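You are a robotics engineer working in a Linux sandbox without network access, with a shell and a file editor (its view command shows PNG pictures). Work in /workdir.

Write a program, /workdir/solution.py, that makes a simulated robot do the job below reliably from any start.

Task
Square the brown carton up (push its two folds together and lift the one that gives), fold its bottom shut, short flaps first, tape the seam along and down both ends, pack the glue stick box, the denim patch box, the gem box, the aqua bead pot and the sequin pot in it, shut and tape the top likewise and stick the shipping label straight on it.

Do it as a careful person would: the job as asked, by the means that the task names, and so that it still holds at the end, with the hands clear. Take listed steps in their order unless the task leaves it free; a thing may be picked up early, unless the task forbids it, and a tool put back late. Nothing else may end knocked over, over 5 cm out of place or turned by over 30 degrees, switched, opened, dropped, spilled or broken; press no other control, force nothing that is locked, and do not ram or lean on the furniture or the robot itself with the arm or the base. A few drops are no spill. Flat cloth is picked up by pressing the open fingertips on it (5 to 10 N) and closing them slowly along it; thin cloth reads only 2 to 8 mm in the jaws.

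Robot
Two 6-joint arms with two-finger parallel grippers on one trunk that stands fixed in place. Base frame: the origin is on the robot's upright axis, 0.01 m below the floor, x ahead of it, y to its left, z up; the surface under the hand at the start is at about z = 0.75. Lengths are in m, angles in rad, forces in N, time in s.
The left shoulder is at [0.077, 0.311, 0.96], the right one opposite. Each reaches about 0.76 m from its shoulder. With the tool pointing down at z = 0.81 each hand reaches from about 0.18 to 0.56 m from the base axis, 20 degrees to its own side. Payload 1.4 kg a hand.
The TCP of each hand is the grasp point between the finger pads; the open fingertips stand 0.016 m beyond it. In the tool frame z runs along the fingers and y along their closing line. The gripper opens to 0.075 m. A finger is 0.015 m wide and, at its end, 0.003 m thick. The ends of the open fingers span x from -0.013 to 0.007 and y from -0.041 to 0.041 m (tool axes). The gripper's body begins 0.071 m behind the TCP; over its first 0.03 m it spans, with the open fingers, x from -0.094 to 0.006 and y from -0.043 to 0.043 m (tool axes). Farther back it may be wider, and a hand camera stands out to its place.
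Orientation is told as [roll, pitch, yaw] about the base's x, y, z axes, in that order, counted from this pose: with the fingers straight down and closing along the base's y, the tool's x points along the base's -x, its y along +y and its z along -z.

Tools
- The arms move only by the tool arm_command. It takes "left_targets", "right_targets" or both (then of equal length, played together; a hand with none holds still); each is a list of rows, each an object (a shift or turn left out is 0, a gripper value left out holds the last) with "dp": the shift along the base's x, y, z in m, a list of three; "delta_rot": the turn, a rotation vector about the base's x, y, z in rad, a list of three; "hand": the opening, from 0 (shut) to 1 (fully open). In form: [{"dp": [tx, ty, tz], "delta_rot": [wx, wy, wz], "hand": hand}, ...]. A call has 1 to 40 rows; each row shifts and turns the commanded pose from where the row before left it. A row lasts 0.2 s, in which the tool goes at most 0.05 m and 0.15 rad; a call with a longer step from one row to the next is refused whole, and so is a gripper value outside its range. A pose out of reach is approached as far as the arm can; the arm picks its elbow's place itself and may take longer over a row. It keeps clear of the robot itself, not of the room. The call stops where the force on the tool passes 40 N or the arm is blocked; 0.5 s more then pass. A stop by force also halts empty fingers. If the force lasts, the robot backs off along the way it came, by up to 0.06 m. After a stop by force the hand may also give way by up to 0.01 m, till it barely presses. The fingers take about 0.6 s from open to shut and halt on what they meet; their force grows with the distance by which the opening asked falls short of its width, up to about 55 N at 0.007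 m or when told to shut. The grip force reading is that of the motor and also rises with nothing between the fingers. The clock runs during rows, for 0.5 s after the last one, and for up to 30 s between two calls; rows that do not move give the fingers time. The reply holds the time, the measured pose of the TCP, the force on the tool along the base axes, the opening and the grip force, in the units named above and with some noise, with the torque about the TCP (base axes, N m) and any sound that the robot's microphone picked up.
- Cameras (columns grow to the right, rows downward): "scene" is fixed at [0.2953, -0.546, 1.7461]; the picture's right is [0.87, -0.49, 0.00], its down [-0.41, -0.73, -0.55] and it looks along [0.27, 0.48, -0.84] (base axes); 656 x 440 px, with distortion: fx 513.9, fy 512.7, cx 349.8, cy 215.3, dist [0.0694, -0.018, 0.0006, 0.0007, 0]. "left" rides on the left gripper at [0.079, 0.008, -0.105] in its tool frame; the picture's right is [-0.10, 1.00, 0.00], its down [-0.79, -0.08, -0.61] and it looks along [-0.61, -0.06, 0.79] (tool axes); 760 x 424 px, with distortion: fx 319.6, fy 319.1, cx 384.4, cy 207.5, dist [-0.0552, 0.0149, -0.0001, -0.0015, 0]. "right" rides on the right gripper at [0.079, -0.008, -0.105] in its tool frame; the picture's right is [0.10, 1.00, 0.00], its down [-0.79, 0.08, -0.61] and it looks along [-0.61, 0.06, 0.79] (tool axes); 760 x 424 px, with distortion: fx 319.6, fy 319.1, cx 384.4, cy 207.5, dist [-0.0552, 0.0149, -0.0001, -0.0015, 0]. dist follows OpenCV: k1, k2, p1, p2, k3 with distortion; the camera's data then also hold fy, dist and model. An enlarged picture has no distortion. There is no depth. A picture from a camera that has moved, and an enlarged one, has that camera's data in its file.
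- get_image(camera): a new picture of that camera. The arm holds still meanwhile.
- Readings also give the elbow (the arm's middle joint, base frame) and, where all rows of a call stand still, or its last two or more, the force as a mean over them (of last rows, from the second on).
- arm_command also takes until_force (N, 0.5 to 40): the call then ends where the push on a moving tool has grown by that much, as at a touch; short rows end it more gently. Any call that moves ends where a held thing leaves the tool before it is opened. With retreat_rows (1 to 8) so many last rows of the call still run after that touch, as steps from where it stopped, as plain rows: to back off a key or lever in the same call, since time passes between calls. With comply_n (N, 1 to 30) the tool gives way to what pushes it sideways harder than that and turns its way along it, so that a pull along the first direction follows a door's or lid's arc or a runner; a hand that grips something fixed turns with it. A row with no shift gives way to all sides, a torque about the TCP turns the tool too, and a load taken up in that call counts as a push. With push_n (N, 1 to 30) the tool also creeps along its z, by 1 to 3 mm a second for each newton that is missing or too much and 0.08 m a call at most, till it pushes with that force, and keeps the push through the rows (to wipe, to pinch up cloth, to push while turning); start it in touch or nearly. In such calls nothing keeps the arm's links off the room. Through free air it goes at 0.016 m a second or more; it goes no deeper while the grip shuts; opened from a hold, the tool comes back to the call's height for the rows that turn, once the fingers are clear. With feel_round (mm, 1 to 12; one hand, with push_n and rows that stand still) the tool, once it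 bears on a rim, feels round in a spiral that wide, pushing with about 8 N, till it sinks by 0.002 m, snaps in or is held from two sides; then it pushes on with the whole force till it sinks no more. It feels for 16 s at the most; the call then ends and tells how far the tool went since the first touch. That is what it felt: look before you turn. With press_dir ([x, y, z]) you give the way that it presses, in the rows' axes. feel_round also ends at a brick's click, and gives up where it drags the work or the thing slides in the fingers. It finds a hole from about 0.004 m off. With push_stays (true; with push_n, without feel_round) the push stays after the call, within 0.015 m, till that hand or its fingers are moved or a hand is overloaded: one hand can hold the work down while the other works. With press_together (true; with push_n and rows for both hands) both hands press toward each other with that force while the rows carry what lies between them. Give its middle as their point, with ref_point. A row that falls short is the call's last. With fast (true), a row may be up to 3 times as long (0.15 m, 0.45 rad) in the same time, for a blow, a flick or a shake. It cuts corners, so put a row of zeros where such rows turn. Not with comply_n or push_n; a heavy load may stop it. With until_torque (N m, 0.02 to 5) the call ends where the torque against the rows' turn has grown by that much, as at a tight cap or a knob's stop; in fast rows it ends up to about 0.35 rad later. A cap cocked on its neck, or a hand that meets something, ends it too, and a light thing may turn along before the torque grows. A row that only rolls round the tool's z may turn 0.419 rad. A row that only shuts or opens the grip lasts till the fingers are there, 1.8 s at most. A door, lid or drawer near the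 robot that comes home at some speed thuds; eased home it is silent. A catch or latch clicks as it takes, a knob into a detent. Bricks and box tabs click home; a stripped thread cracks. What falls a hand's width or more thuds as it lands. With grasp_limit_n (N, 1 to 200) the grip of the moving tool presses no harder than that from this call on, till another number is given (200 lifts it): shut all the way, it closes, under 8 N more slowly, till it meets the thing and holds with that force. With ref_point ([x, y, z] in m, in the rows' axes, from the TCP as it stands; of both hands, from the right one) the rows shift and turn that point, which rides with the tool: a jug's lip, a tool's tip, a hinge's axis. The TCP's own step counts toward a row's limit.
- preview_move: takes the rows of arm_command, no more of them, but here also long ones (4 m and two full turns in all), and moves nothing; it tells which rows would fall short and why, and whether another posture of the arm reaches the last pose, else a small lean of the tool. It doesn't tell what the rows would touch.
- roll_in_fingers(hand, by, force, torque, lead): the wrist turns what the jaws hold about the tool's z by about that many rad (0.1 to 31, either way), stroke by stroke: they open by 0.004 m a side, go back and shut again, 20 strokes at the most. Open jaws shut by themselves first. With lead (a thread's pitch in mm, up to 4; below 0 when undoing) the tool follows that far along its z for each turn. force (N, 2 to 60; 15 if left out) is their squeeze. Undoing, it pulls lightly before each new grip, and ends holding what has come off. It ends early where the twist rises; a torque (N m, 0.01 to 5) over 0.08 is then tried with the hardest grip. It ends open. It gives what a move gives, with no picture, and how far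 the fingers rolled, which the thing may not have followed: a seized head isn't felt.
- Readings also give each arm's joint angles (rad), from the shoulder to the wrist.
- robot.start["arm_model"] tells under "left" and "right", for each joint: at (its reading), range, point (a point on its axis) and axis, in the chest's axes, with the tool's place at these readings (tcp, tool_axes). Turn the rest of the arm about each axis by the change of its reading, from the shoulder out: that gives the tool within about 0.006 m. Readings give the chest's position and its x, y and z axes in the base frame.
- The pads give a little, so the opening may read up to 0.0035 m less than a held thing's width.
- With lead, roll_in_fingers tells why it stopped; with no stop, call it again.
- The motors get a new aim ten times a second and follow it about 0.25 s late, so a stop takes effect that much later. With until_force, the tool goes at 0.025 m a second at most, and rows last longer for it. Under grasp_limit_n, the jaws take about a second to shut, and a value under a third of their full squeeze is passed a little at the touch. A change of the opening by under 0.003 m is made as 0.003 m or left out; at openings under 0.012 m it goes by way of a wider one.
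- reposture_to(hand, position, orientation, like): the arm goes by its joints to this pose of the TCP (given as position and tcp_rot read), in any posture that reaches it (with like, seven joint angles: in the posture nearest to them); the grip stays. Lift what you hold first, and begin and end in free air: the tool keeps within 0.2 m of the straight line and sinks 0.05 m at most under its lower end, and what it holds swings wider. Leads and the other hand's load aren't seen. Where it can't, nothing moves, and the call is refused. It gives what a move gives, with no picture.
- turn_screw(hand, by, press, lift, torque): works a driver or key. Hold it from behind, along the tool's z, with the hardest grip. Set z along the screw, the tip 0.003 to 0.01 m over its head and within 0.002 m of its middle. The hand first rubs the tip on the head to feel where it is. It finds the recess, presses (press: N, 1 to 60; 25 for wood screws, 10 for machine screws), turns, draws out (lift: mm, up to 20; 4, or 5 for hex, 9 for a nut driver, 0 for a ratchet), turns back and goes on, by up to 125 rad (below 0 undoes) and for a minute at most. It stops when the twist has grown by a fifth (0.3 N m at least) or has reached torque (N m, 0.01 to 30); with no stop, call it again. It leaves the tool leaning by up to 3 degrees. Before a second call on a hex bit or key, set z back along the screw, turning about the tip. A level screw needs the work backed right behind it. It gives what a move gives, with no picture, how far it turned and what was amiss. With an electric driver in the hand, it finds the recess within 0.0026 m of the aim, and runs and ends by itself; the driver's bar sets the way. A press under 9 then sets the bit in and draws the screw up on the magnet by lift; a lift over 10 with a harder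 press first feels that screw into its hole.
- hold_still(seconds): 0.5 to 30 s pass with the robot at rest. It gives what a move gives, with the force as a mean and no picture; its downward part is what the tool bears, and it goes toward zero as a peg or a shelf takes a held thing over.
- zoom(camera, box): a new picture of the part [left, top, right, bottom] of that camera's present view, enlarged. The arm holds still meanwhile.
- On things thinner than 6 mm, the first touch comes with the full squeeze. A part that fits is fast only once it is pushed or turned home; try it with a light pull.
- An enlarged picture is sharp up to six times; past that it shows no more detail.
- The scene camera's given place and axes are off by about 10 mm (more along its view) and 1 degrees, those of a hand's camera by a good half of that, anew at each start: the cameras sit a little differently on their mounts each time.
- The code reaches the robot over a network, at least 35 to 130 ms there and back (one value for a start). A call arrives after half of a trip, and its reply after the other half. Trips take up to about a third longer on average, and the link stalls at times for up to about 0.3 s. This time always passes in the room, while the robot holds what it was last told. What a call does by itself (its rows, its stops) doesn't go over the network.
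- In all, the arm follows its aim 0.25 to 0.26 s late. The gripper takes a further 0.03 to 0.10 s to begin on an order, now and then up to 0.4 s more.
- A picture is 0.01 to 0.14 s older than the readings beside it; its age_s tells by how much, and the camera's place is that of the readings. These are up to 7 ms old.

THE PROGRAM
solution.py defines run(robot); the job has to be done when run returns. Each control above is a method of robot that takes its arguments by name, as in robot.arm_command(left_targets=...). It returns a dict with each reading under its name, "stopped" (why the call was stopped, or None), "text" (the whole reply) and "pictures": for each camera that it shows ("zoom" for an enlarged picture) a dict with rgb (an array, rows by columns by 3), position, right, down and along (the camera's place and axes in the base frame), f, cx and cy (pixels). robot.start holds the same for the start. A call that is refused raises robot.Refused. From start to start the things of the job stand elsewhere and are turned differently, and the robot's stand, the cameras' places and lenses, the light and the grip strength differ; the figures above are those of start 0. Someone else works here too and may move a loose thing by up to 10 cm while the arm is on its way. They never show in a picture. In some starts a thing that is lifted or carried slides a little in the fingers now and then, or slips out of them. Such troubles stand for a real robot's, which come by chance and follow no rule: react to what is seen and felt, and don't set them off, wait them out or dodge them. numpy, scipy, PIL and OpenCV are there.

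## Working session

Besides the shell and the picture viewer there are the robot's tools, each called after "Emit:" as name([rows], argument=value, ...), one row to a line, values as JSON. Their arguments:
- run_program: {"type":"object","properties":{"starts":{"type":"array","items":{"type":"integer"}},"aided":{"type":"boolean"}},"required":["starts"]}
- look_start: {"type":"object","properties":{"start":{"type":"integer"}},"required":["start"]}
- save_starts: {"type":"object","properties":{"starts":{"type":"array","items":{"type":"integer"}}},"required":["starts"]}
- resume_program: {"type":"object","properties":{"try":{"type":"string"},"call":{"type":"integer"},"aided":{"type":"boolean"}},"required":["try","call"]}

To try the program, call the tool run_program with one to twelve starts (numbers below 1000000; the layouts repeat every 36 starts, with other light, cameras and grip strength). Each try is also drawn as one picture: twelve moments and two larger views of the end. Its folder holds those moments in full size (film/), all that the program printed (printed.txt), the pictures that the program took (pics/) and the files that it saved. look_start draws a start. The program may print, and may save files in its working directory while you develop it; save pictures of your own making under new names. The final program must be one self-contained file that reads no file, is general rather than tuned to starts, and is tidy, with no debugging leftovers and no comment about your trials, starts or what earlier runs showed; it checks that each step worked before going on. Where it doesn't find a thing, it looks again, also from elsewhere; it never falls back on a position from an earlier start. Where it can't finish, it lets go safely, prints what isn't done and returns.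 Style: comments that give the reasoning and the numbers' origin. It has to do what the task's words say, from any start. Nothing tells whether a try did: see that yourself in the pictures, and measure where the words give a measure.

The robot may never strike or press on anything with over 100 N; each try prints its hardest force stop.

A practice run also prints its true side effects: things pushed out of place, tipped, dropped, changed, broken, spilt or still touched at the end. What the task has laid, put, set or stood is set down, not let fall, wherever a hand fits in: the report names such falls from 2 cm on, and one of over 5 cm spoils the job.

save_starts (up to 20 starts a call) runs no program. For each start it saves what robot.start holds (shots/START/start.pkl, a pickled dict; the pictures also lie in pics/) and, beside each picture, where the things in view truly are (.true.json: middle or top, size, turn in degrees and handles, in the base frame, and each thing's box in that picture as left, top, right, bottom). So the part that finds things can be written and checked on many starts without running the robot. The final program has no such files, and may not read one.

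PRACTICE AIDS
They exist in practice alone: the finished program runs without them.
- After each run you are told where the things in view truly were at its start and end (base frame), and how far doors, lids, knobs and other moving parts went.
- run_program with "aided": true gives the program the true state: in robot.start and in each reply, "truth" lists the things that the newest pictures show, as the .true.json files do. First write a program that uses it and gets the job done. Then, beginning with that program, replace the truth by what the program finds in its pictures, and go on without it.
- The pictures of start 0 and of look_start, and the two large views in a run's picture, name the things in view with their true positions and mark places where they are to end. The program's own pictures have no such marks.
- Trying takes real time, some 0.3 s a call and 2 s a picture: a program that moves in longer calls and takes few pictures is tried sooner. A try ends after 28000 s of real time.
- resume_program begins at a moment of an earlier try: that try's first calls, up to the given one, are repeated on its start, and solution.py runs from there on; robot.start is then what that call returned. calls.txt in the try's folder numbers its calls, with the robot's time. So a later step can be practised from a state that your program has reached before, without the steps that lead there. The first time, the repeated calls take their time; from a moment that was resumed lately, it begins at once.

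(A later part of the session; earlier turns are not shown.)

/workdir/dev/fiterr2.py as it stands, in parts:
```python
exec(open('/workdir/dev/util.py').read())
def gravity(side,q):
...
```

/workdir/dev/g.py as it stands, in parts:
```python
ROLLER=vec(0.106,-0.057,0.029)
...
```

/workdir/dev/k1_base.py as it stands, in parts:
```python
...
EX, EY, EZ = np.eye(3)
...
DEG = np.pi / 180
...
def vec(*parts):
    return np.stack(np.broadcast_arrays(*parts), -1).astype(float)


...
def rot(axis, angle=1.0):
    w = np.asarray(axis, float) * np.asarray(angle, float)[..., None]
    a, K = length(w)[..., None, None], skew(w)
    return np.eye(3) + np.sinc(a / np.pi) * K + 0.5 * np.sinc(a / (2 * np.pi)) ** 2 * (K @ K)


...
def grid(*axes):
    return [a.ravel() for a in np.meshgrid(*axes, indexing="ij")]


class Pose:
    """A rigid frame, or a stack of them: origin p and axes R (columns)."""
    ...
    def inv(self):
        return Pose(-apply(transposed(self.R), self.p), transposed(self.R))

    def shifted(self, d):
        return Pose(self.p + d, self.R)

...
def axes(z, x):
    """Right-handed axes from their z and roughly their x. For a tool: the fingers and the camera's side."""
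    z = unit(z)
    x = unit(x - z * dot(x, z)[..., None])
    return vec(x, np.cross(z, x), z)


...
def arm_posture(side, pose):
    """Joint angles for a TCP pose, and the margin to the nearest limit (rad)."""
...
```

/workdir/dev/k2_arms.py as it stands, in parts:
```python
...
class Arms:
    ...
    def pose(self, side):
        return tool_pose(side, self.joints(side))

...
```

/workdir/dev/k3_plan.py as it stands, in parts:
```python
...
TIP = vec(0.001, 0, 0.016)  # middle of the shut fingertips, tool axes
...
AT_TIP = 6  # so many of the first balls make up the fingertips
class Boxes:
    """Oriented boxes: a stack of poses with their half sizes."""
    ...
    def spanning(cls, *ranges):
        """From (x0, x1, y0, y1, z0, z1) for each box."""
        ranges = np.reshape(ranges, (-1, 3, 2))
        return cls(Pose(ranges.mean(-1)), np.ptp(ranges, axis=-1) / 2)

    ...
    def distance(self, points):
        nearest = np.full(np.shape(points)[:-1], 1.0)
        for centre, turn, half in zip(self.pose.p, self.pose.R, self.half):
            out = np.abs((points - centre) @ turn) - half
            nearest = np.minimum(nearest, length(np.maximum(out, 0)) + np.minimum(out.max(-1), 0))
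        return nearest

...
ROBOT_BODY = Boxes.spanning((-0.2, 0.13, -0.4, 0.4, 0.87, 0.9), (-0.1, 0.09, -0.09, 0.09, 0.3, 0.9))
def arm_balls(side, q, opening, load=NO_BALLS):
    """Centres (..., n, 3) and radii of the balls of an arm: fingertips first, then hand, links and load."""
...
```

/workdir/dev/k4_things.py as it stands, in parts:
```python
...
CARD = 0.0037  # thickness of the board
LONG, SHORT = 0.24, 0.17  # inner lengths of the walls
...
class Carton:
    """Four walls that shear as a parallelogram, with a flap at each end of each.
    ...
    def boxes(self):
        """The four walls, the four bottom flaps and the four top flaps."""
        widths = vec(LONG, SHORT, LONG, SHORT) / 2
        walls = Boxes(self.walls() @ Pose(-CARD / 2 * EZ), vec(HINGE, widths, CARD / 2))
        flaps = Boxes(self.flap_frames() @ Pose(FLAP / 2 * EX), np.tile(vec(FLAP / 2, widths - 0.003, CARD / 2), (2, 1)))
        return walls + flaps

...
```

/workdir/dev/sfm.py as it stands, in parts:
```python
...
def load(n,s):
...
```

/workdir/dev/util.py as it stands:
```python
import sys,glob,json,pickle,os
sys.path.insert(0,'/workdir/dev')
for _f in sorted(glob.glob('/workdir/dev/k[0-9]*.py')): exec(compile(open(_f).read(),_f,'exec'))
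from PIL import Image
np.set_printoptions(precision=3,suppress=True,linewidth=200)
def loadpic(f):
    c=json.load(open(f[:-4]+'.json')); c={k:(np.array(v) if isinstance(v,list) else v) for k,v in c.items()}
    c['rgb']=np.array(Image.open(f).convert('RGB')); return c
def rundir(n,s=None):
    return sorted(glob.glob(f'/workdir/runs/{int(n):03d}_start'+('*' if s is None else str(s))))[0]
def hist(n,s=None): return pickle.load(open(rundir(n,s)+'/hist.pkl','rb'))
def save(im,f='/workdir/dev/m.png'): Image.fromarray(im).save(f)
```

Emit:
resume_program(try="028_start28", call=27, aided=true)

```text
start 28: the program ran to its end; ended at 72 s after 18 calls; force stops 0; side effects: order carton left is still touched; order tape gun is still touched; picture: runs/029_start28/film.png
truly, at the start (base frame, m): brown carton middle [0.493, 0.022, 0.75], turned -91.0 degrees; glue stick box middle [0.617, 0.331, 0.768], turned -80.0 degrees; brown carton inside top [0.449, 0.023, 0.836], turned -91.0 degrees; denim patch box middle [0.538, 0.317, 0.767], turned -80.0 degrees; gem box middle [0.458, 0.303, 0.769], turned -80.0 degrees; aqua bead pot middle [0.373, 0.334, 0.775], turned -80.0 degrees; sequin pot middle [0.389, 0.245, 0.775], turned -80.0 degrees; shipping label middle [0.673, -0.267, 0.823], turned -87.0 degrees; brown carton back bottom flap middle [0.396, -0.145, 0.76], turned to 0.0 degrees (shut 90.0, open 0.0); brown carton front bottom flap middle [0.4, 0.024, 0.75], turned to 0.0 degrees (shut 90.0, open 0.0); brown carton right bottom flap middle [0.399, -0.181, 0.753], turned to -0.0 degrees (shut 90.0, open 0.0); brown carton left bottom flap middle [0.404, 0.059, 0.757], turned to 0.0 degrees (shut 90.0, open 0.0); brown carton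 back wall middle [0.49, -0.147, 0.76], turned to 178.0 degrees (shut 90.0, open 0.0); brown carton right wall middle [0.489, -0.183, 0.753], turned to 2.0 degrees (shut 90.0, open 0.0); brown carton left wall middle [0.494, 0.057, 0.757], turned to 2.0 degrees (shut 90.0, open 0.0); brown carton back top flap middle [0.583, -0.15, 0.76], turned to 0.0 degrees (shut 90.0, open 0.0)
truly, at the end (base frame, m): brown carton middle [0.491, 0.026, 0.75], turned -90.0 degrees; glue stick box middle [0.617, 0.331, 0.768], turned -80.0 degrees; brown carton inside top [0.447, 0.026, 0.836], turned -90.0 degrees; denim patch box middle [0.538, 0.317, 0.767], turned -80.0 degrees; gem box middle [0.458, 0.303, 0.769], turned -80.0 degrees; aqua bead pot middle [0.373, 0.334, 0.775], turned -80.0 degrees; sequin pot middle [0.389, 0.245, 0.775], turned -80.0 degrees; shipping label middle [0.673, -0.267, 0.823], turned -87.0 degrees; brown carton left wall middle [0.491, 0.061, 0.757], turned to 2.0 degrees (shut 90.0, open 0.0); brown carton left top flap middle [0.581, 0.061, 0.757], turned to 0.0 degrees (shut 90.0, open 0.0); red tape gun middle [0.571, -0.055, 0.894], turned -92.0 degrees; brown carton front top flap middle [0.585, 0.026, 0.75], turned to 0.0 degrees (shut 90.0, open 0.0); brown carton left bottom flap middle [0.401, 0.062, 0.757], turned to 0.0 degrees (shut 90.0, open 0.0); brown carton front bottom flap middle [0.397, 0.026, 0.75], turned to 0.0 degrees (shut 90.0, open 0.0); brown carton back top flap middle [0.585, -0.144, 0.759], turned to 0.5 degrees (shut 90.0, open 0.0); order board middle [0.499, 0.31, 0.752], turned -80.0 degrees
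truly, parts that move: brown carton back bottom flap turns from 90 (shut) to 0 (open) degrees: 0 at the start, 0 to 0 on the way, 0 at the end; brown carton front bottom flap turns from 90 (shut) to 0 (open) degrees: 0 at the start, 0 to 0 on the way, 0 at the end; brown carton right bottom flap turns from 90 (shut) to 0 (open) degrees: -0 at the start, -0 to -0 on the way, -0 at the end; brown carton left bottom flap turns from 90 (shut) to 0 (open) degrees: 0 at the start, 0 to 0 on the way, 0 at the end; brown carton back wall turns from 90 (shut) to 0 (open) degrees: 178 at the start, 178 to 178 on the way, 178 at the end; brown carton right wall turns from 90 (shut) to 0 (open) degrees: 2 at the start, 2 to 2 on the way, 2 at the end; brown carton left wall turns from 90 (shut) to 0 (open) degrees: 2 at the start, 2 to 2 on the way, 2 at the end; brown carton back top flap turns from 90 (shut) to 0 (open) degrees: 0 at the start, 0 to 0.5 on the way, 0.5 at the end
```

```bash
cd /workdir && sed -i 's/| tail -${N:-60}; done/| tail -${N:-60} | sed -E "s\/ arm_ t=[0-9.]+\/\/; s\/ +\/ \/g; s\/\\[ \/[\/g"; done/' dev/L && dev/L "" 3 520
```

```text
runs/029_start28
#28 | R[0.584 -0.276 0.969] e[-4 -2 -9] r[0 2 0] F[-10 0 -7] w21.8 C[0.491, 0.026, 0.75] y-90 t0 W=2.0
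#29 | R[0.589 -0.274 0.969] e[1 0 6] r[0 0 0] F[0 1 6] w21.8
 gun handle err [4. -9. -6.] centre err [4. -9. -5.] tilt 85 []
#31 | R[0.591 -0.247 0.969] e[3 -3 6] r[0 -1 -1] F[-9 -3 0] w21.8
 roller [0.082 -0.364 0.036]
#33 | R[0.573 -0.144 0.962] e[-1 3 -8] r[1 1 1] F[-9 -7 -4] w21.8
#34 | R[0.576 -0.144 0.958] e[1 3 4] r[0 0 0] F[0 1 5] w21.8
 gun handle err [1. -2. -5.] centre err [1. -4. -4.] tilt 89 []
#36 | R[0.576 -0.122 0.957] e[1 -5 2] r[-1 0 -1] F[-8 -7 1] w21.8
 roller [0.076 -0.338 0.034]
#38 | R[0.573 -0.12 0.967] e[-2 -3 -3] r[-1 1 -1] F[0 -1 -9] w21.8
#39 | R[0.573 -0.117 0.96 ] e[-2 0 5] r[0 0 0] F[0 2 12] w21.8
 gun handle err [2. -4. -3.] centre err [2. -5. -2.] tilt 88 []
#40 | R[0.576 -0.099 0.956] e[1 -12 2] r[-2 0 -2] F[-4 -7 8] w21.8
 roller [0.073 -0.318 0.035]
#42 | R[0.573 -0.014 0.916] e[-1 5 -9] r[1 1 1] F[-8 -10 -2] w21.8
#43 | R[0.573 -0.016 0.911] e[-1 3 2] r[1 0 0] F[0 0 9] w21.8
 gun handle err [-0. 1. -4.] centre err [0. -0. -3.] tilt 89 []
#44 | R[0.574 -0.003 0.908] e[0 -14 -2] r[-1 0 -1] F[-7 -11 6] w21.8 !! right hand out of reach, approached as far as the arm can: row 5 (row 5: the arm would meet the other arm; short by 0.003 m and 0.0 rad)
 roller [0.072 -0.281 0.025]
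real time 50
```

View /workdir/dev/m.png

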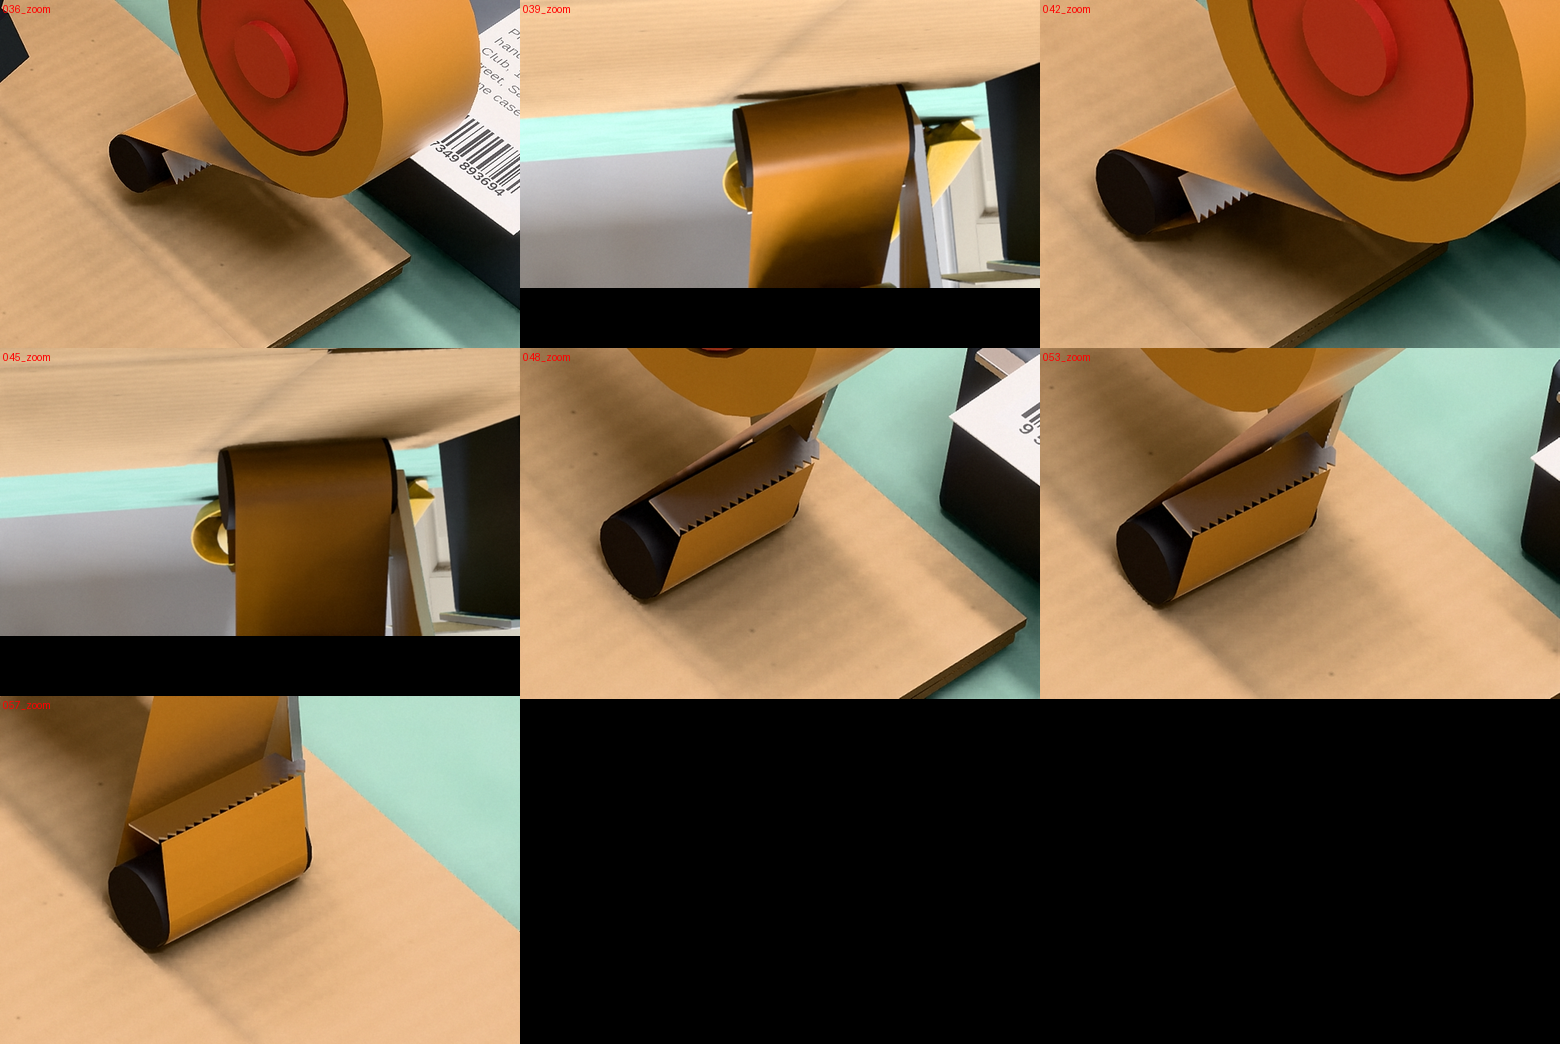

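```bash
cd /workdir
python3 - <<'EOF'
import pickle
H=pickle.load(open('/workdir/runs/028_start28/hist.pkl','rb'))
T={t['name']:t for h in H for t in h.get('truth') or []}
for n in ('label feeder','yellow backdrop cloth','order board','shipping label','gem box','sequin pot'): print(T[n])
import glob,json,collections
c=collections.Counter()
for s in range(36):
    T={}
    for f in glob.glob(f'/workdir/shots/{s}/pics/*.true.json'):
        d=json.load(open(f))
        for t in (d if isinstance(d,list) else d.get('things',d)): T[t['name']]=t
    c.update(k for k in T if 'flap' not in k and 'wall' not in k)
print(c)
EOF
```

```text
{'name': 'label feeder', 'centre': [0.699, -0.266, 0.785], 'size': [0.12, 0.118, 0.075], 'yaw': -87.0, 'tilt': 0, 'foot_top_z': [0.748, 0.823]}
{'name': 'yellow backdrop cloth', 'centre': [0.662, -0.676, 0.775], 'corners': [[0.603, -0.57, 0.749], [0.605, -0.757, 0.766], [0.723, -0.784, 0.752], [0.743, -0.65, 0.761]], 'top_z': 0.839, 'own_corners': [[0.603, -0.57, 0.749], [0.666, -0.632, 0.749], [0.722, -0.731, 0.777], [0.704, -0.623, 0.765]], 'lies_open': 0.18}
{'name': 'order board', 'centre': [0.499, 0.31, 0.752], 'size': [0.19, 0.3, 0.008], 'yaw': -80.0, 'tilt': 0, 'foot_top_z': [0.748, 0.756]}
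{'name': 'shipping label', 'centre': [0.673, -0.267, 0.823], 'size': [0.076, 0.114, 0.0], 'yaw': -87.0, 'tilt': 0, 'foot_top_z': [0.822, 0.824]}
{'name': 'gem box', 'centre': [0.458, 0.303, 0.769], 'size': [0.07, 0.046, 0.026], 'yaw': -80.0, 'tilt': 0, 'foot_top_z': [0.756, 0.782]}
{'name': 'sequin pot', 'centre': [0.389, 0.245, 0.775], 'size': [0.048, 0.048, 0.038], 'yaw': -80.0, 'tilt': 0, 'foot_top_z': [0.756, 0.794]}
Counter({'glue stick box': 36, 'brown carton inside': 36, 'denim patch box': 36, 'gem box': 36, 'aqua bead pot': 36, 'sequin pot': 36, 'shipping label': 36, 'brown carton': 34, 'order board': 17, 'red tape gun': 7, 'denim shorts': 1})
```

```bash
cd /workdir && cat > /tmp/t.py <<'EOF'
exec(open('/workdir/dev/util.py').read())
import time
TZ=0.74
table=Boxes.spanning((0.15,1.2,-1,1,TZ-0.1,TZ))
K=Carton(Pose((0,0,-SHORT/2)),90*DEG); shape=K.boxes()
cor=(shape.pose[:,None]@(shape.half[:,None]*vec(*grid(*[(-1,1)]*3)))).reshape(-1,3)
def cands(n,gam):
    a,b,g=grid(np.arange(20,91,10)*DEG,np.arange(0,360,10)*DEG,np.array(gam)*DEG)
    e=vec(np.cos(b),0,np.sin(b)); z=-n*np.sin(a)[:,None]+e*np.cos(a)[:,None]
    R=axes(z,n*np.cos(a)[:,None]+e*np.sin(a)[:,None])@rot(EZ,g)
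    return Pose(n*(LONG/2+CARD),R)@Pose(-TIP),np.c_[a,b,g]/DEG
def test(x,y,yaw,a0,a1,gam,op):
    way=Pose((x,y,0),rot(EZ,yaw*DEG)@rot(EY,np.linspace(a0,a1,4)*DEG))
    low=(way[:,None]@cor)[...,2].min(1); way=way.shifted(vec(0,0,TZ-low))
    out=[]
    for side,n in ((LEFT,EY),(RIGHT,-EY)):
        G,par=cands(n,gam); P=way[None]@G[:,None]
        q,m=arm_posture(side,P); ok=m.min(1)>0
        if not ok.any(): out.append('none'); continue
        c,r=arm_balls(side,q[ok],op); c=c[...,AT_TIP:,:]; r=r[AT_TIP:]
        d=np.minimum((table+ROBOT_BODY).distance(c)-r-0.01,shape.distance(way[None,:,None].inv()@c)-r+0.002).min((-1,-2))
        sc=np.where(d>0,m[ok].min(1),-1); i=sc.argmax(); out.append(f'{sc[i]:.2f}{par[ok][i].round().astype(int)}')
    return ' '.join(out)
for gam,op in (((0,180),0.06),(range(0,360,30),0)):
  for a0,a1 in ((0,90),(90,180)):
    print(op,a0,a1)
    for x,y,yaw in ((0.35,0,0),(0.42,0,0),(0.5,0,0),(0.42,-0.1,0),(0.42,0,25),(0.45,-0.05,45)):
        print('  ',x,y,yaw,test(x,y,yaw,a0,a1,gam,op))
EOF
python3 /tmp/t.py
```

```text
0.06 0 90
   0.35 0 0 0.30[ 60 320 180] 0.30[ 60 320 180]
   0.42 0 0 0.29[ 60 330 180] 0.29[ 60 330 180]
   0.5 0 0 0.29[ 70 340 180] 0.29[ 70 340 180]
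   0.42 -0.1 0 0.36[ 60 320   0] 0.18[ 60 350 180]
   0.42 0 25 0.17[ 60 300   0] none
   0.45 -0.05 45 0.40[ 60 310   0] none
0.06 90 180
   0.35 0 0 0.36[ 60  50 180] 0.36[ 60  50 180]
   0.42 0 0 0.41[ 60  60 180] 0.41[ 60  60 180]
   0.5 0 0 0.33[ 60  70 180] 0.33[ 60  70 180]
   0.42 -0.1 0 0.37[60 60  0] 0.27[ 40  70 180]
   0.42 0 25 0.22[60 30  0] 0.07[ 50  90 180]
   0.45 -0.05 45 0.42[60 40  0] none
0 0 90
   0.35 0 0 0.32[ 60 330 240] 0.32[ 60 330 120]
   0.42 0 0 0.31[ 70 340 240] 0.31[ 70 340 120]
   0.5 0 0 0.29[ 70 350 210] 0.29[ 70 350 150]
   0.42 -0.1 0 0.40[ 60 330 270] 0.18[ 60 350 150]
   0.42 0 25 0.34[ 40 310 300] none
   0.45 -0.05 45 0.67[ 30 320 270] none
0 90 180
   0.35 0 0 0.40[ 60  50 210] 0.40[ 60  50 150]
   0.42 0 0 0.45[ 60  70 240] 0.45[ 60  70 120]
   0.5 0 0 0.37[ 60  80 240] 0.37[ 60  80 120]
   0.42 -0.1 0 0.55[ 50  60 210] 0.27[ 50  80 120]
   0.42 0 25 0.39[ 30  50 270] 0.07[ 30  80 210]
   0.45 -0.05 45 0.67[ 30  50 270] none
```

```bash
cd /workdir && ls -la . dev && wc -l dev/*.py
```

```text
.:
total 104
drwxr-xr-x  7 agent agent  4096 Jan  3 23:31 .
drwxr-xr-x 22 root  root   4096 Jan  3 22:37 ..
drwxr-xr-x  2 agent agent  4096 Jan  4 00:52 dev
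drwxr-xr-x  2 agent agent  4096 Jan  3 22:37 pics
drwxr-xr-x 31 agent agent  4096 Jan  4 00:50 runs
drwxr-xr-x 38 agent agent  4096 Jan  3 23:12 shots
-rw-r--r--  1 agent agent 72760 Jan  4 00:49 solution.py
drwxr-xr-x  3 agent agent  4096 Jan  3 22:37 start0

dev:
total 1584
drwxr-xr-x 2 agent agent    4096 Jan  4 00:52 .
drwxr-xr-x 7 agent agent    4096 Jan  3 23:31 ..
-rwxr-xr-x 1 agent agent     129 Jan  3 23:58 B
-rwxr-xr-x 1 agent agent     366 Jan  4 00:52 L
-rw-r--r-- 1 agent agent    1645 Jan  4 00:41 build.py
-rw-r--r-- 1 agent agent    9599 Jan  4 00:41 devlib.py
-rw-r--r-- 1 agent agent    2123 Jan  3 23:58 dry.py
-rw-r--r-- 1 agent agent    2791 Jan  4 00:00 e1.py
-rw-r--r-- 1 agent agent    2791 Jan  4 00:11 e1_hook.py
-rw-r--r-- 1 agent agent    1467 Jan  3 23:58 e2.py
-rw-r--r-- 1 agent agent    1475 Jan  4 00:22 e3.py
-rw-r--r-- 1 agent agent    1742 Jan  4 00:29 e4.py
-rw-r--r-- 1 agent agent    1462 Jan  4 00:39 e5.py
-rw-r--r-- 1 agent agent     690 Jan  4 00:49 e6.py
-rw-r--r-- 1 agent agent    1497 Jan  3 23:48 fiterr.py
-rw-r--r-- 1 agent agent    2230 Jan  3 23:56 fiterr2.py
-rw-r--r-- 1 agent agent    1344 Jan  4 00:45 g.py
-rw-r--r-- 1 agent agent    7615 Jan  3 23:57 k1_base.py
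-rw-r--r-- 1 agent agent    7961 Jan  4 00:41 k2_arms.py
-rw-r--r-- 1 agent agent    9298 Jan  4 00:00 k3_plan.py
-rw-r--r-- 1 agent agent    3071 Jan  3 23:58 k4_things.py
-rw-r--r-- 1 agent agent 1486743 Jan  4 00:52 m.png
-rw-r--r-- 1 agent agent    1155 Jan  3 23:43 mont.py
-rw-r--r-- 1 agent agent    5584 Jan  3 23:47 sfm.py
-rw-r--r-- 1 agent agent    1121 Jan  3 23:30 t1.py
-rw-r--r-- 1 agent agent     738 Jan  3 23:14 tab.py
-rw-r--r-- 1 agent agent     694 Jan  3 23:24 util.py
   28 dev/build.py
  161 dev/devlib.py
   38 dev/dry.py
   43 dev/e1.py
   43 dev/e1_hook.py
   24 dev/e2.py
   22 dev/e3.py
   31 dev/e4.py
   24 dev/e5.py
   14 dev/e6.py
   26 dev/fiterr.py
   33 dev/fiterr2.py
   22 dev/g.py
  211 dev/k1_base.py
  146 dev/k2_arms.py
  170 dev/k3_plan.py
   60 dev/k4_things.py
   22 dev/mont.py
   85 dev/sfm.py
   23 dev/t1.py
   13 dev/tab.py
   12 dev/util.py
 1251 total
```

```bash
cd /workdir && cat dev/k1_base.py dev/k2_arms.py
```

```text
import itertools

import cv2
import numpy as np
from scipy import ndimage, sparse
from scipy.optimize import least_squares
from scipy.sparse.csgraph import connected_components
from scipy.spatial import cKDTree
from scipy.spatial.transform import Rotation

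# ----------------------------------------------------------------------------
# Geometry helpers (they all take stacks of vectors and poses as well)
# ----------------------------------------------------------------------------
EX, EY, EZ = np.eye(3)
ZERO = np.zeros(3)
DEG = np.pi / 180
SIDES = LEFT, RIGHT = "left", "right"
OTHER = {LEFT: RIGHT, RIGHT: LEFT}
TOOL_DOWN = np.diag([-1.0, 1.0, -1.0])  # tool axes at roll = pitch = yaw = 0


class Failed(Exception):
    """A step did not work and could not be put right."""


def vec(*parts):
    return np.stack(np.broadcast_arrays(*parts), -1).astype(float)


def dot(a, b):
    return np.sum(np.multiply(a, b), -1)


def length(v):
    return np.sqrt(dot(v, v))


def unit(v):
    return np.asarray(v, float) / np.maximum(length(v), 1e-12)[..., None]


def apply(matrix, v):
    return np.einsum("...ij,...j->...i", matrix, np.asarray(v, float))


def transposed(matrix):
    return np.swapaxes(matrix, -1, -2)


def skew(v):
    return np.cross(np.eye(3), np.asarray(v, float)[..., None, :])


def rot(axis, angle=1.0):
    w = np.asarray(axis, float) * np.asarray(angle, float)[..., None]
    a, K = length(w)[..., None, None], skew(w)
    return np.eye(3) + np.sinc(a / np.pi) * K + 0.5 * np.sinc(a / (2 * np.pi)) ** 2 * (K @ K)


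def rotvec(matrix):
    return Rotation.from_matrix(matrix.reshape(-1, 3, 3)).as_rotvec().reshape(matrix.shape[:-1])


def wrap(angle, period=2 * np.pi):
    return (angle + period / 2) % period - period / 2


def grid(*axes):
    return [a.ravel() for a in np.meshgrid(*axes, indexing="ij")]


class Pose:
    """A rigid frame, or a stack of them: origin p and axes R (columns)."""

    def __init__(self, p=ZERO, R=np.eye(3)):
        p, R = np.asarray(p, float), np.asarray(R, float)
        self.shape = np.broadcast_shapes(p.shape[:-1], R.shape[:-2])
        self.p, self.R = np.broadcast_to(p, self.shape + (3,)), np.broadcast_to(R, self.shape + (3, 3))

    def __matmul__(self, other):
        if isinstance(other, Pose):
            return Pose(self @ other.p, self.R @ other.R)
        return self.p + apply(self.R, other)

    def __getitem__(self, index):
        return Pose(self.p[index], self.R[index])

    def __len__(self):
        return self.shape[0]

    def inv(self):
        return Pose(-apply(transposed(self.R), self.p), transposed(self.R))

    def shifted(self, d):
        return Pose(self.p + d, self.R)

    def turned(self, w, about=None):
        about = self.p if about is None else np.asarray(about, float)
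        return Pose(about + apply(rot(w), self.p - about), rot(w) @ self.R)

    def turn_to(self, other):
        return rotvec(other.R @ transposed(self.R))

    def toward(self, other, share):
        share = np.asarray(share, float)[..., None]
        return Pose(self.p + share * (other.p - self.p), rot(share * self.turn_to(other)) @ self.R)

    def gap(self, other):
        return vec(length(other.p - self.p), length(self.turn_to(other)))

    @property
    def yaw(self):
        return np.arctan2(self.R[..., 1, 0], self.R[..., 0, 0])


def stacked(poses):
    return Pose([pose.p for pose in poses], [pose.R for pose in poses])


def planar(x, y, z, yaw):
    return Pose(vec(x, y, z), rot(EZ, yaw))


def axes(z, x):
    """Right-handed axes from their z and roughly their x. For a tool: the fingers and the camera's side."""
    z = unit(z)
    x = unit(x - z * dot(x, z)[..., None])
    return vec(x, np.cross(z, x), z)


def down(yaw=0.0, lean=0.0, roll=0.0):
    """Fingers down, their tips swung by `lean` away from the camera and by `roll` to the left."""
    return rot(EZ, yaw) @ rot(EX, roll) @ rot(-EY, lean) @ TOOL_DOWN


# ----------------------------------------------------------------------------
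# Arm kinematics (lengths and ranges are those of robot.start["arm_model"])
# ----------------------------------------------------------------------------
ARM_ROOT = {LEFT: vec(0.06, 0.3, 0.96), RIGHT: vec(0.06, -0.3, 0.96)}
MIRROR = {LEFT: -1.0, RIGHT: 1.0}
SHOULDER_OUT, FOREARM_KINK = 0.02, 0.2402
LINKS = UPPER_ARM, FOREARM, WRIST_LINK = vec(0.264, 0.2522, 0.074)
WRIST_TO_TCP = vec(0.044, 0.0, 0.1663)  # tool axes, from where the last two joint axes cross
JOINT_LOW = vec(-2.583, -1.536, 0.035, -1.536, 0.035, -2.059)
JOINT_HIGH = vec(3.019, 2.059, 3.054, 1.536, 3.107, 2.059)


def arm_posture(side, pose):
    """Joint angles for a TCP pose, and the margin to the nearest limit (rad)."""
    root, mirror = ARM_ROOT[side], MIRROR[side]
    wrist = pose @ -WRIST_TO_TCP - root
    out = unit(wrist * (1, 1, 0))
    fingers = pose.R[..., 2]
    pitch = np.arctan2(dot(fingers, out), fingers[..., 2]) % (2 * np.pi)
    sin, cos = np.sin(pitch)[..., None], np.cos(pitch)[..., None]
    normal = sin * EZ - cos * out
    swing = np.arcsin(np.clip(dot(fingers, np.cross(EZ, out)), -1, 1))
    roll = np.arctan2(-dot(pose.R[..., 1], normal), -dot(pose.R[..., 0], normal))
    span = wrist - WRIST_LINK * (sin * out + cos * EZ) - SHOULDER_OUT * out
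    cos_bend = (dot(span, span) - UPPER_ARM**2 - FOREARM**2) / (2 * UPPER_ARM * FOREARM)
    bend = np.arccos(np.clip(cos_bend, -1, 1))
    upper = (np.arctan2(dot(span, out), span[..., 2])
             - np.arctan2(FOREARM * np.sin(bend), UPPER_ARM + FOREARM * np.cos(bend)))
    q = vec(mirror * np.arctan2(out[..., 1], out[..., 0]), upper, bend + FOREARM_KINK,
            pitch - upper - bend - FOREARM_KINK, np.pi / 2 - mirror * swing, -mirror * roll)
    # A nearly straight elbow counts as a limit too: there the arm can neither yield nor go on.
    stretch = bend - 0.2 - 3 * np.maximum(cos_bend - 1, 0)
    return q, np.minimum(np.minimum(q - JOINT_LOW, JOINT_HIGH - q).min(-1), stretch)


def link_pitches(q):
    """How far upper arm, forearm and wrist link lean from the vertical."""
    return np.cumsum(q[..., 1:4], -1) - (0, FOREARM_KINK, 0)


def link_frames(side, q):
    """Frames at the starts of the three links (z along each), and the TCP's."""
    heading, pitches = rot(EZ, MIRROR[side] * q[..., 0]), link_pitches(q)
    frames, at = [], ARM_ROOT[side] + SHOULDER_OUT * heading[..., 0]
    for i, link in enumerate(LINKS):
        frames.append(Pose(at, heading @ rot(EY, pitches[..., i])))
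        at = frames[-1] @ (link * EZ)
    R = frames[-1].R @ rot(EX, MIRROR[side] * (q[..., 4] - np.pi / 2)) @ rot(EZ, MIRROR[side] * q[..., 5])
    return frames + [Pose(at + apply(R, WRIST_TO_TCP), R)]


def tool_pose(side, q):
    return link_frames(side, np.asarray(q))[-1]


def jacobian(side, q):
    """TCP shift (rows 0-2) and turn (rows 3-5) per radian of each joint."""
    here, nudged = tool_pose(side, q), tool_pose(side, q + 1e-5 * np.eye(6))
    return np.hstack([nudged.p - here.p, here.turn_to(nudged)]).T / 1e-5


def margin(side, pose):
    return arm_posture(side, pose)[1]


def weight_torque(side, q):
    """What the arm's own weight does to each joint: about 8 N of hand, and 4, 7 and 11 N more up the arm."""
    hand = tool_pose(side, q).R @ vec(-0.035, 0, -0.115)
    torque = jacobian(side, q).T @ np.r_[-8 * EZ, np.cross(hand, -8 * EZ)]
    torque[1:4] += np.cumsum((np.sin(link_pitches(q)) * (5.8, 2.75, 0.24))[::-1])[::-1]
    return torque


def read_pose(reply, side):
    turn = Rotation.from_euler("xyz", reply[side + "_tcp_rot"]).as_matrix()
    return Pose(reply[side + "_position"], turn @ TOOL_DOWN)


# ----------------------------------------------------------------------------
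# Moving the arms
# ----------------------------------------------------------------------------
ROW_TIME, MAX_ROWS, FULL_OPENING = 0.2, 40, 0.075
ROW_LIMIT = vec(0.049, 0.147)
JOINT_STIFFNESS = vec(80, 80, 80, 10, 10, 10)  # N m per rad between command and reading
# Friction leaves each joint this far (rad) behind its command, and farther per N m that it bears.
JOINT_LAG = vec(0.008, 0.007, 0.006, 0.015, 0.013, 0.015)
LAG_PER_TORQUE = vec(0.002, 0.0022, 0.0026, 0.008, 0.012, 0.012)
# The links give behind their motors, unseen by the readings but seen by the hand cameras.
JOINT_FLEX = vec(0.05, 0.045, 0.02, 0.6, 0.7, 0.85) * DEG  # per N m
JOINT_PLAY = vec(0.14, 0.1, 0.12, 0.03, 0.09, 0.04) * DEG


def give(motor_torque):
    return JOINT_FLEX * motor_torque + JOINT_PLAY * np.tanh(motor_torque / 0.05)


class Arms:
    """Absolute moves of the true hands on top of the robot's relative rows.

    `aim` is where a hand is wanted. What is `sent` differs from it, joint by joint, by the joint's
    zero offset, by the lag that friction causes in the direction that the joint is `going`, by the
    bend that makes the soft joint exert the wanted `push`, and by a `trim` from the readings.
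    """

    def __init__(self, robot):
        self.robot, self.reply = robot, robot.start
        self.offset = {side: np.zeros(6) for side in SIDES}
        self.width = {side: self.opening(side) for side in SIDES}
        self.point = {side: TIP for side in SIDES}  # where the push acts, in tool axes
        self.burden = {side: (0.0, ZERO) for side in SIDES}  # weight held, and where it acts
        self.aim, self.sent, self.going, self.trim, self.push, self.wanted = {}, {}, {}, {}, {}, {}
        for side in SIDES:
            self.resync(side)

    def resync(self, side):
        """After a stop the robot takes the read pose as its command."""
        self.sent[side] = read_pose(self.reply, side)
        self.aim[side] = self.pose(side)
        self.going[side], self.trim[side], self.push[side] = np.zeros((3, 6))
        self.wanted[side] = self.joints(side)

    def joints(self, side):
        read = arm_posture(side, read_pose(self.reply, side))[0]
        torque = JOINT_STIFFNESS * (arm_posture(side, self.sent[side])[0] - read) - weight_torque(side, read)
        return read + self.offset[side] - give(torque)

    def pose(self, side):
        return tool_pose(side, self.joints(side))

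    def force(self, side):
        return np.array(self.reply.get(side + "_mean force", self.reply[side + "_ft_force"]))

    def opening(self, side):
        return self.reply[side + "_gripper_width"]

    def _lead(self, side, goal, push):
        q, room = arm_posture(side, goal)
        if room < -0.05 and room < margin(side, self.aim[side]) - 0.01:
            raise Failed(f"the {side} hand can't reach {np.round(goal.p, 3)}")
        weight, centre = self.burden[side]
        twist = np.cross(goal.R @ self.point[side], push[:3]) + np.cross(goal.R @ centre, weight * EZ)
        extra = jacobian(side, q).T @ (push + np.r_[weight * EZ, twist])
        torque = extra - weight_torque(side, q)
        q = q + extra / JOINT_STIFFNESS
        change = q - self.wanted[side]
        self.going[side] = np.clip(self.going[side] + change / 0.008, -1, 1)
        self.trim[side] = self.trim[side] * np.exp(-np.abs(change) / 0.2)
        self.aim[side], self.push[side], self.wanted[side] = goal, push, q
        lag = (JOINT_LAG + LAG_PER_TORQUE * np.abs(torque)) * self.going[side] + self.trim[side]
        q = q - self.offset[side] + lag + give(torque + lag * JOINT_STIFFNESS)
        return tool_pose(side, np.clip(q, JOINT_LOW + (0.005, 0.005, 0.3, 0.005, 0.005, 0.005), JOINT_HIGH - 0.005))

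    def play(self, paths, widths=None, push=None, **options):
        """Run lists of poses, one per row. Returns why the robot stopped, or None.

        `push` gives, per hand, the force (and torque) that it is to exert by the last row.
        """
        widths, push = widths or {}, push or {}
        paths = {**{side: [self.aim[side]] for side in {**widths, **push}}, **paths}
        count = max(map(len, paths.values()))
        self.width.update(widths)
        pushes = {}
        for side in paths:
            end = np.asarray(push.get(side, self.push[side]), float)
            pushes[side] = np.linspace(self.push[side], np.pad(end, (0, 6 - len(end))), count + 1)[1:]
        steps, last = [], dict(self.sent)
        for i in range(count):
            goal = {side: self._lead(side, path[min(i, len(path) - 1)], pushes[side][i])
                    for side, path in paths.items()}
            n = int(max((last[side].gap(goal[side]) / ROW_LIMIT).max() for side in paths)) + 1
            steps += [{side: last[side].toward(goal[side], (k + 1) / n) for side in paths} for k in range(n)]
            last = goal
        for first in range(0, len(steps), MAX_ROWS):
            targets = {side + "_targets": [] for side in paths}
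            for step in steps[first:first + MAX_ROWS]:
                for side, goal in step.items():
                    here = self.sent[side]
                    row = {"dp": (goal.p - here.p).tolist(), "delta_rot": here.turn_to(goal).tolist()}
                    if side in widths:
                        row["hand"] = float(np.clip(widths[side] / FULL_OPENING, 0, 1))
                    targets[side + "_targets"].append(row)
                    self.sent[side] = goal
            self.reply = self.robot.arm_command(**targets, **options)
            stopped = self.reply["stopped"] or ("out of reach" in self.reply["text"] and "out of reach")
            if stopped:
                for side in paths:
                    self.resync(side)
                return stopped
        return None

    def move(self, goals, widths=None, speed=0.18, **options):
        """Straight moves through one or more waypoints per hand, played together, easing out."""
        goals = {side: [g] if isinstance(g, Pose) and not g.shape else list(g) for side, g in goals.items()}
        count = max(map(len, goals.values()))
        points = {side: stacked([self.aim[side]] + g + g[-1:] * (count - len(g))) for side, g in goals.items()}
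        step = (speed * ROW_TIME, min(0.13, 6 * speed * ROW_TIME))
        rows = np.max([(p[:-1].gap(p[1:]) / step).max(-1) for p in points.values()], 0)
        marks = np.r_[0, np.cumsum(rows + 1e-6)]
        tail = min(0.7, 0.5 * marks[-1])
        cruise = marks[-1] - tail
        times = np.r_[np.linspace(0, cruise, int(cruise) + 2)[1:], cruise + 0.7 * tail, marks[-1]]
        share, leg = np.modf(np.minimum(np.interp(times, marks, np.arange(count + 1)), count - 1e-9))
        leg = leg.astype(int)
        return self.play({side: p[leg].toward(p[leg + 1], share) for side, p in points.items()}, widths, **options)

    def stay(self, widths=None, push=None, rows=5, **options):
        """Change openings or pushes without going anywhere."""
        sides = {**(widths or {}), **(push or {})}
        return self.play({side: [self.aim[side]] * rows for side in sides}, widths, push, **options)

    def settle(self, *sides, tolerance=0.002, tries=4):
        """Trim the commands until the hands are at their aims. For hands in free air."""
        for _ in range(tries):
            off = [side for side in sides if length(self.pose(side).p - self.aim[side].p) > tolerance]
            if not off:
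                return
            for side in off:
                error = arm_posture(side, self.aim[side])[0] - self.joints(side)
                # A joint that is led the right way and still short needs more lead.
                self.trim[side] = self.trim[side] + error * np.where(self.going[side] * error > 0, 0.8, 0.3)
                self.going[side] = np.clip(self.going[side] + error / 0.008, -1, 1)
            self.play({side: [self.aim[side]] * 2 for side in off})
```

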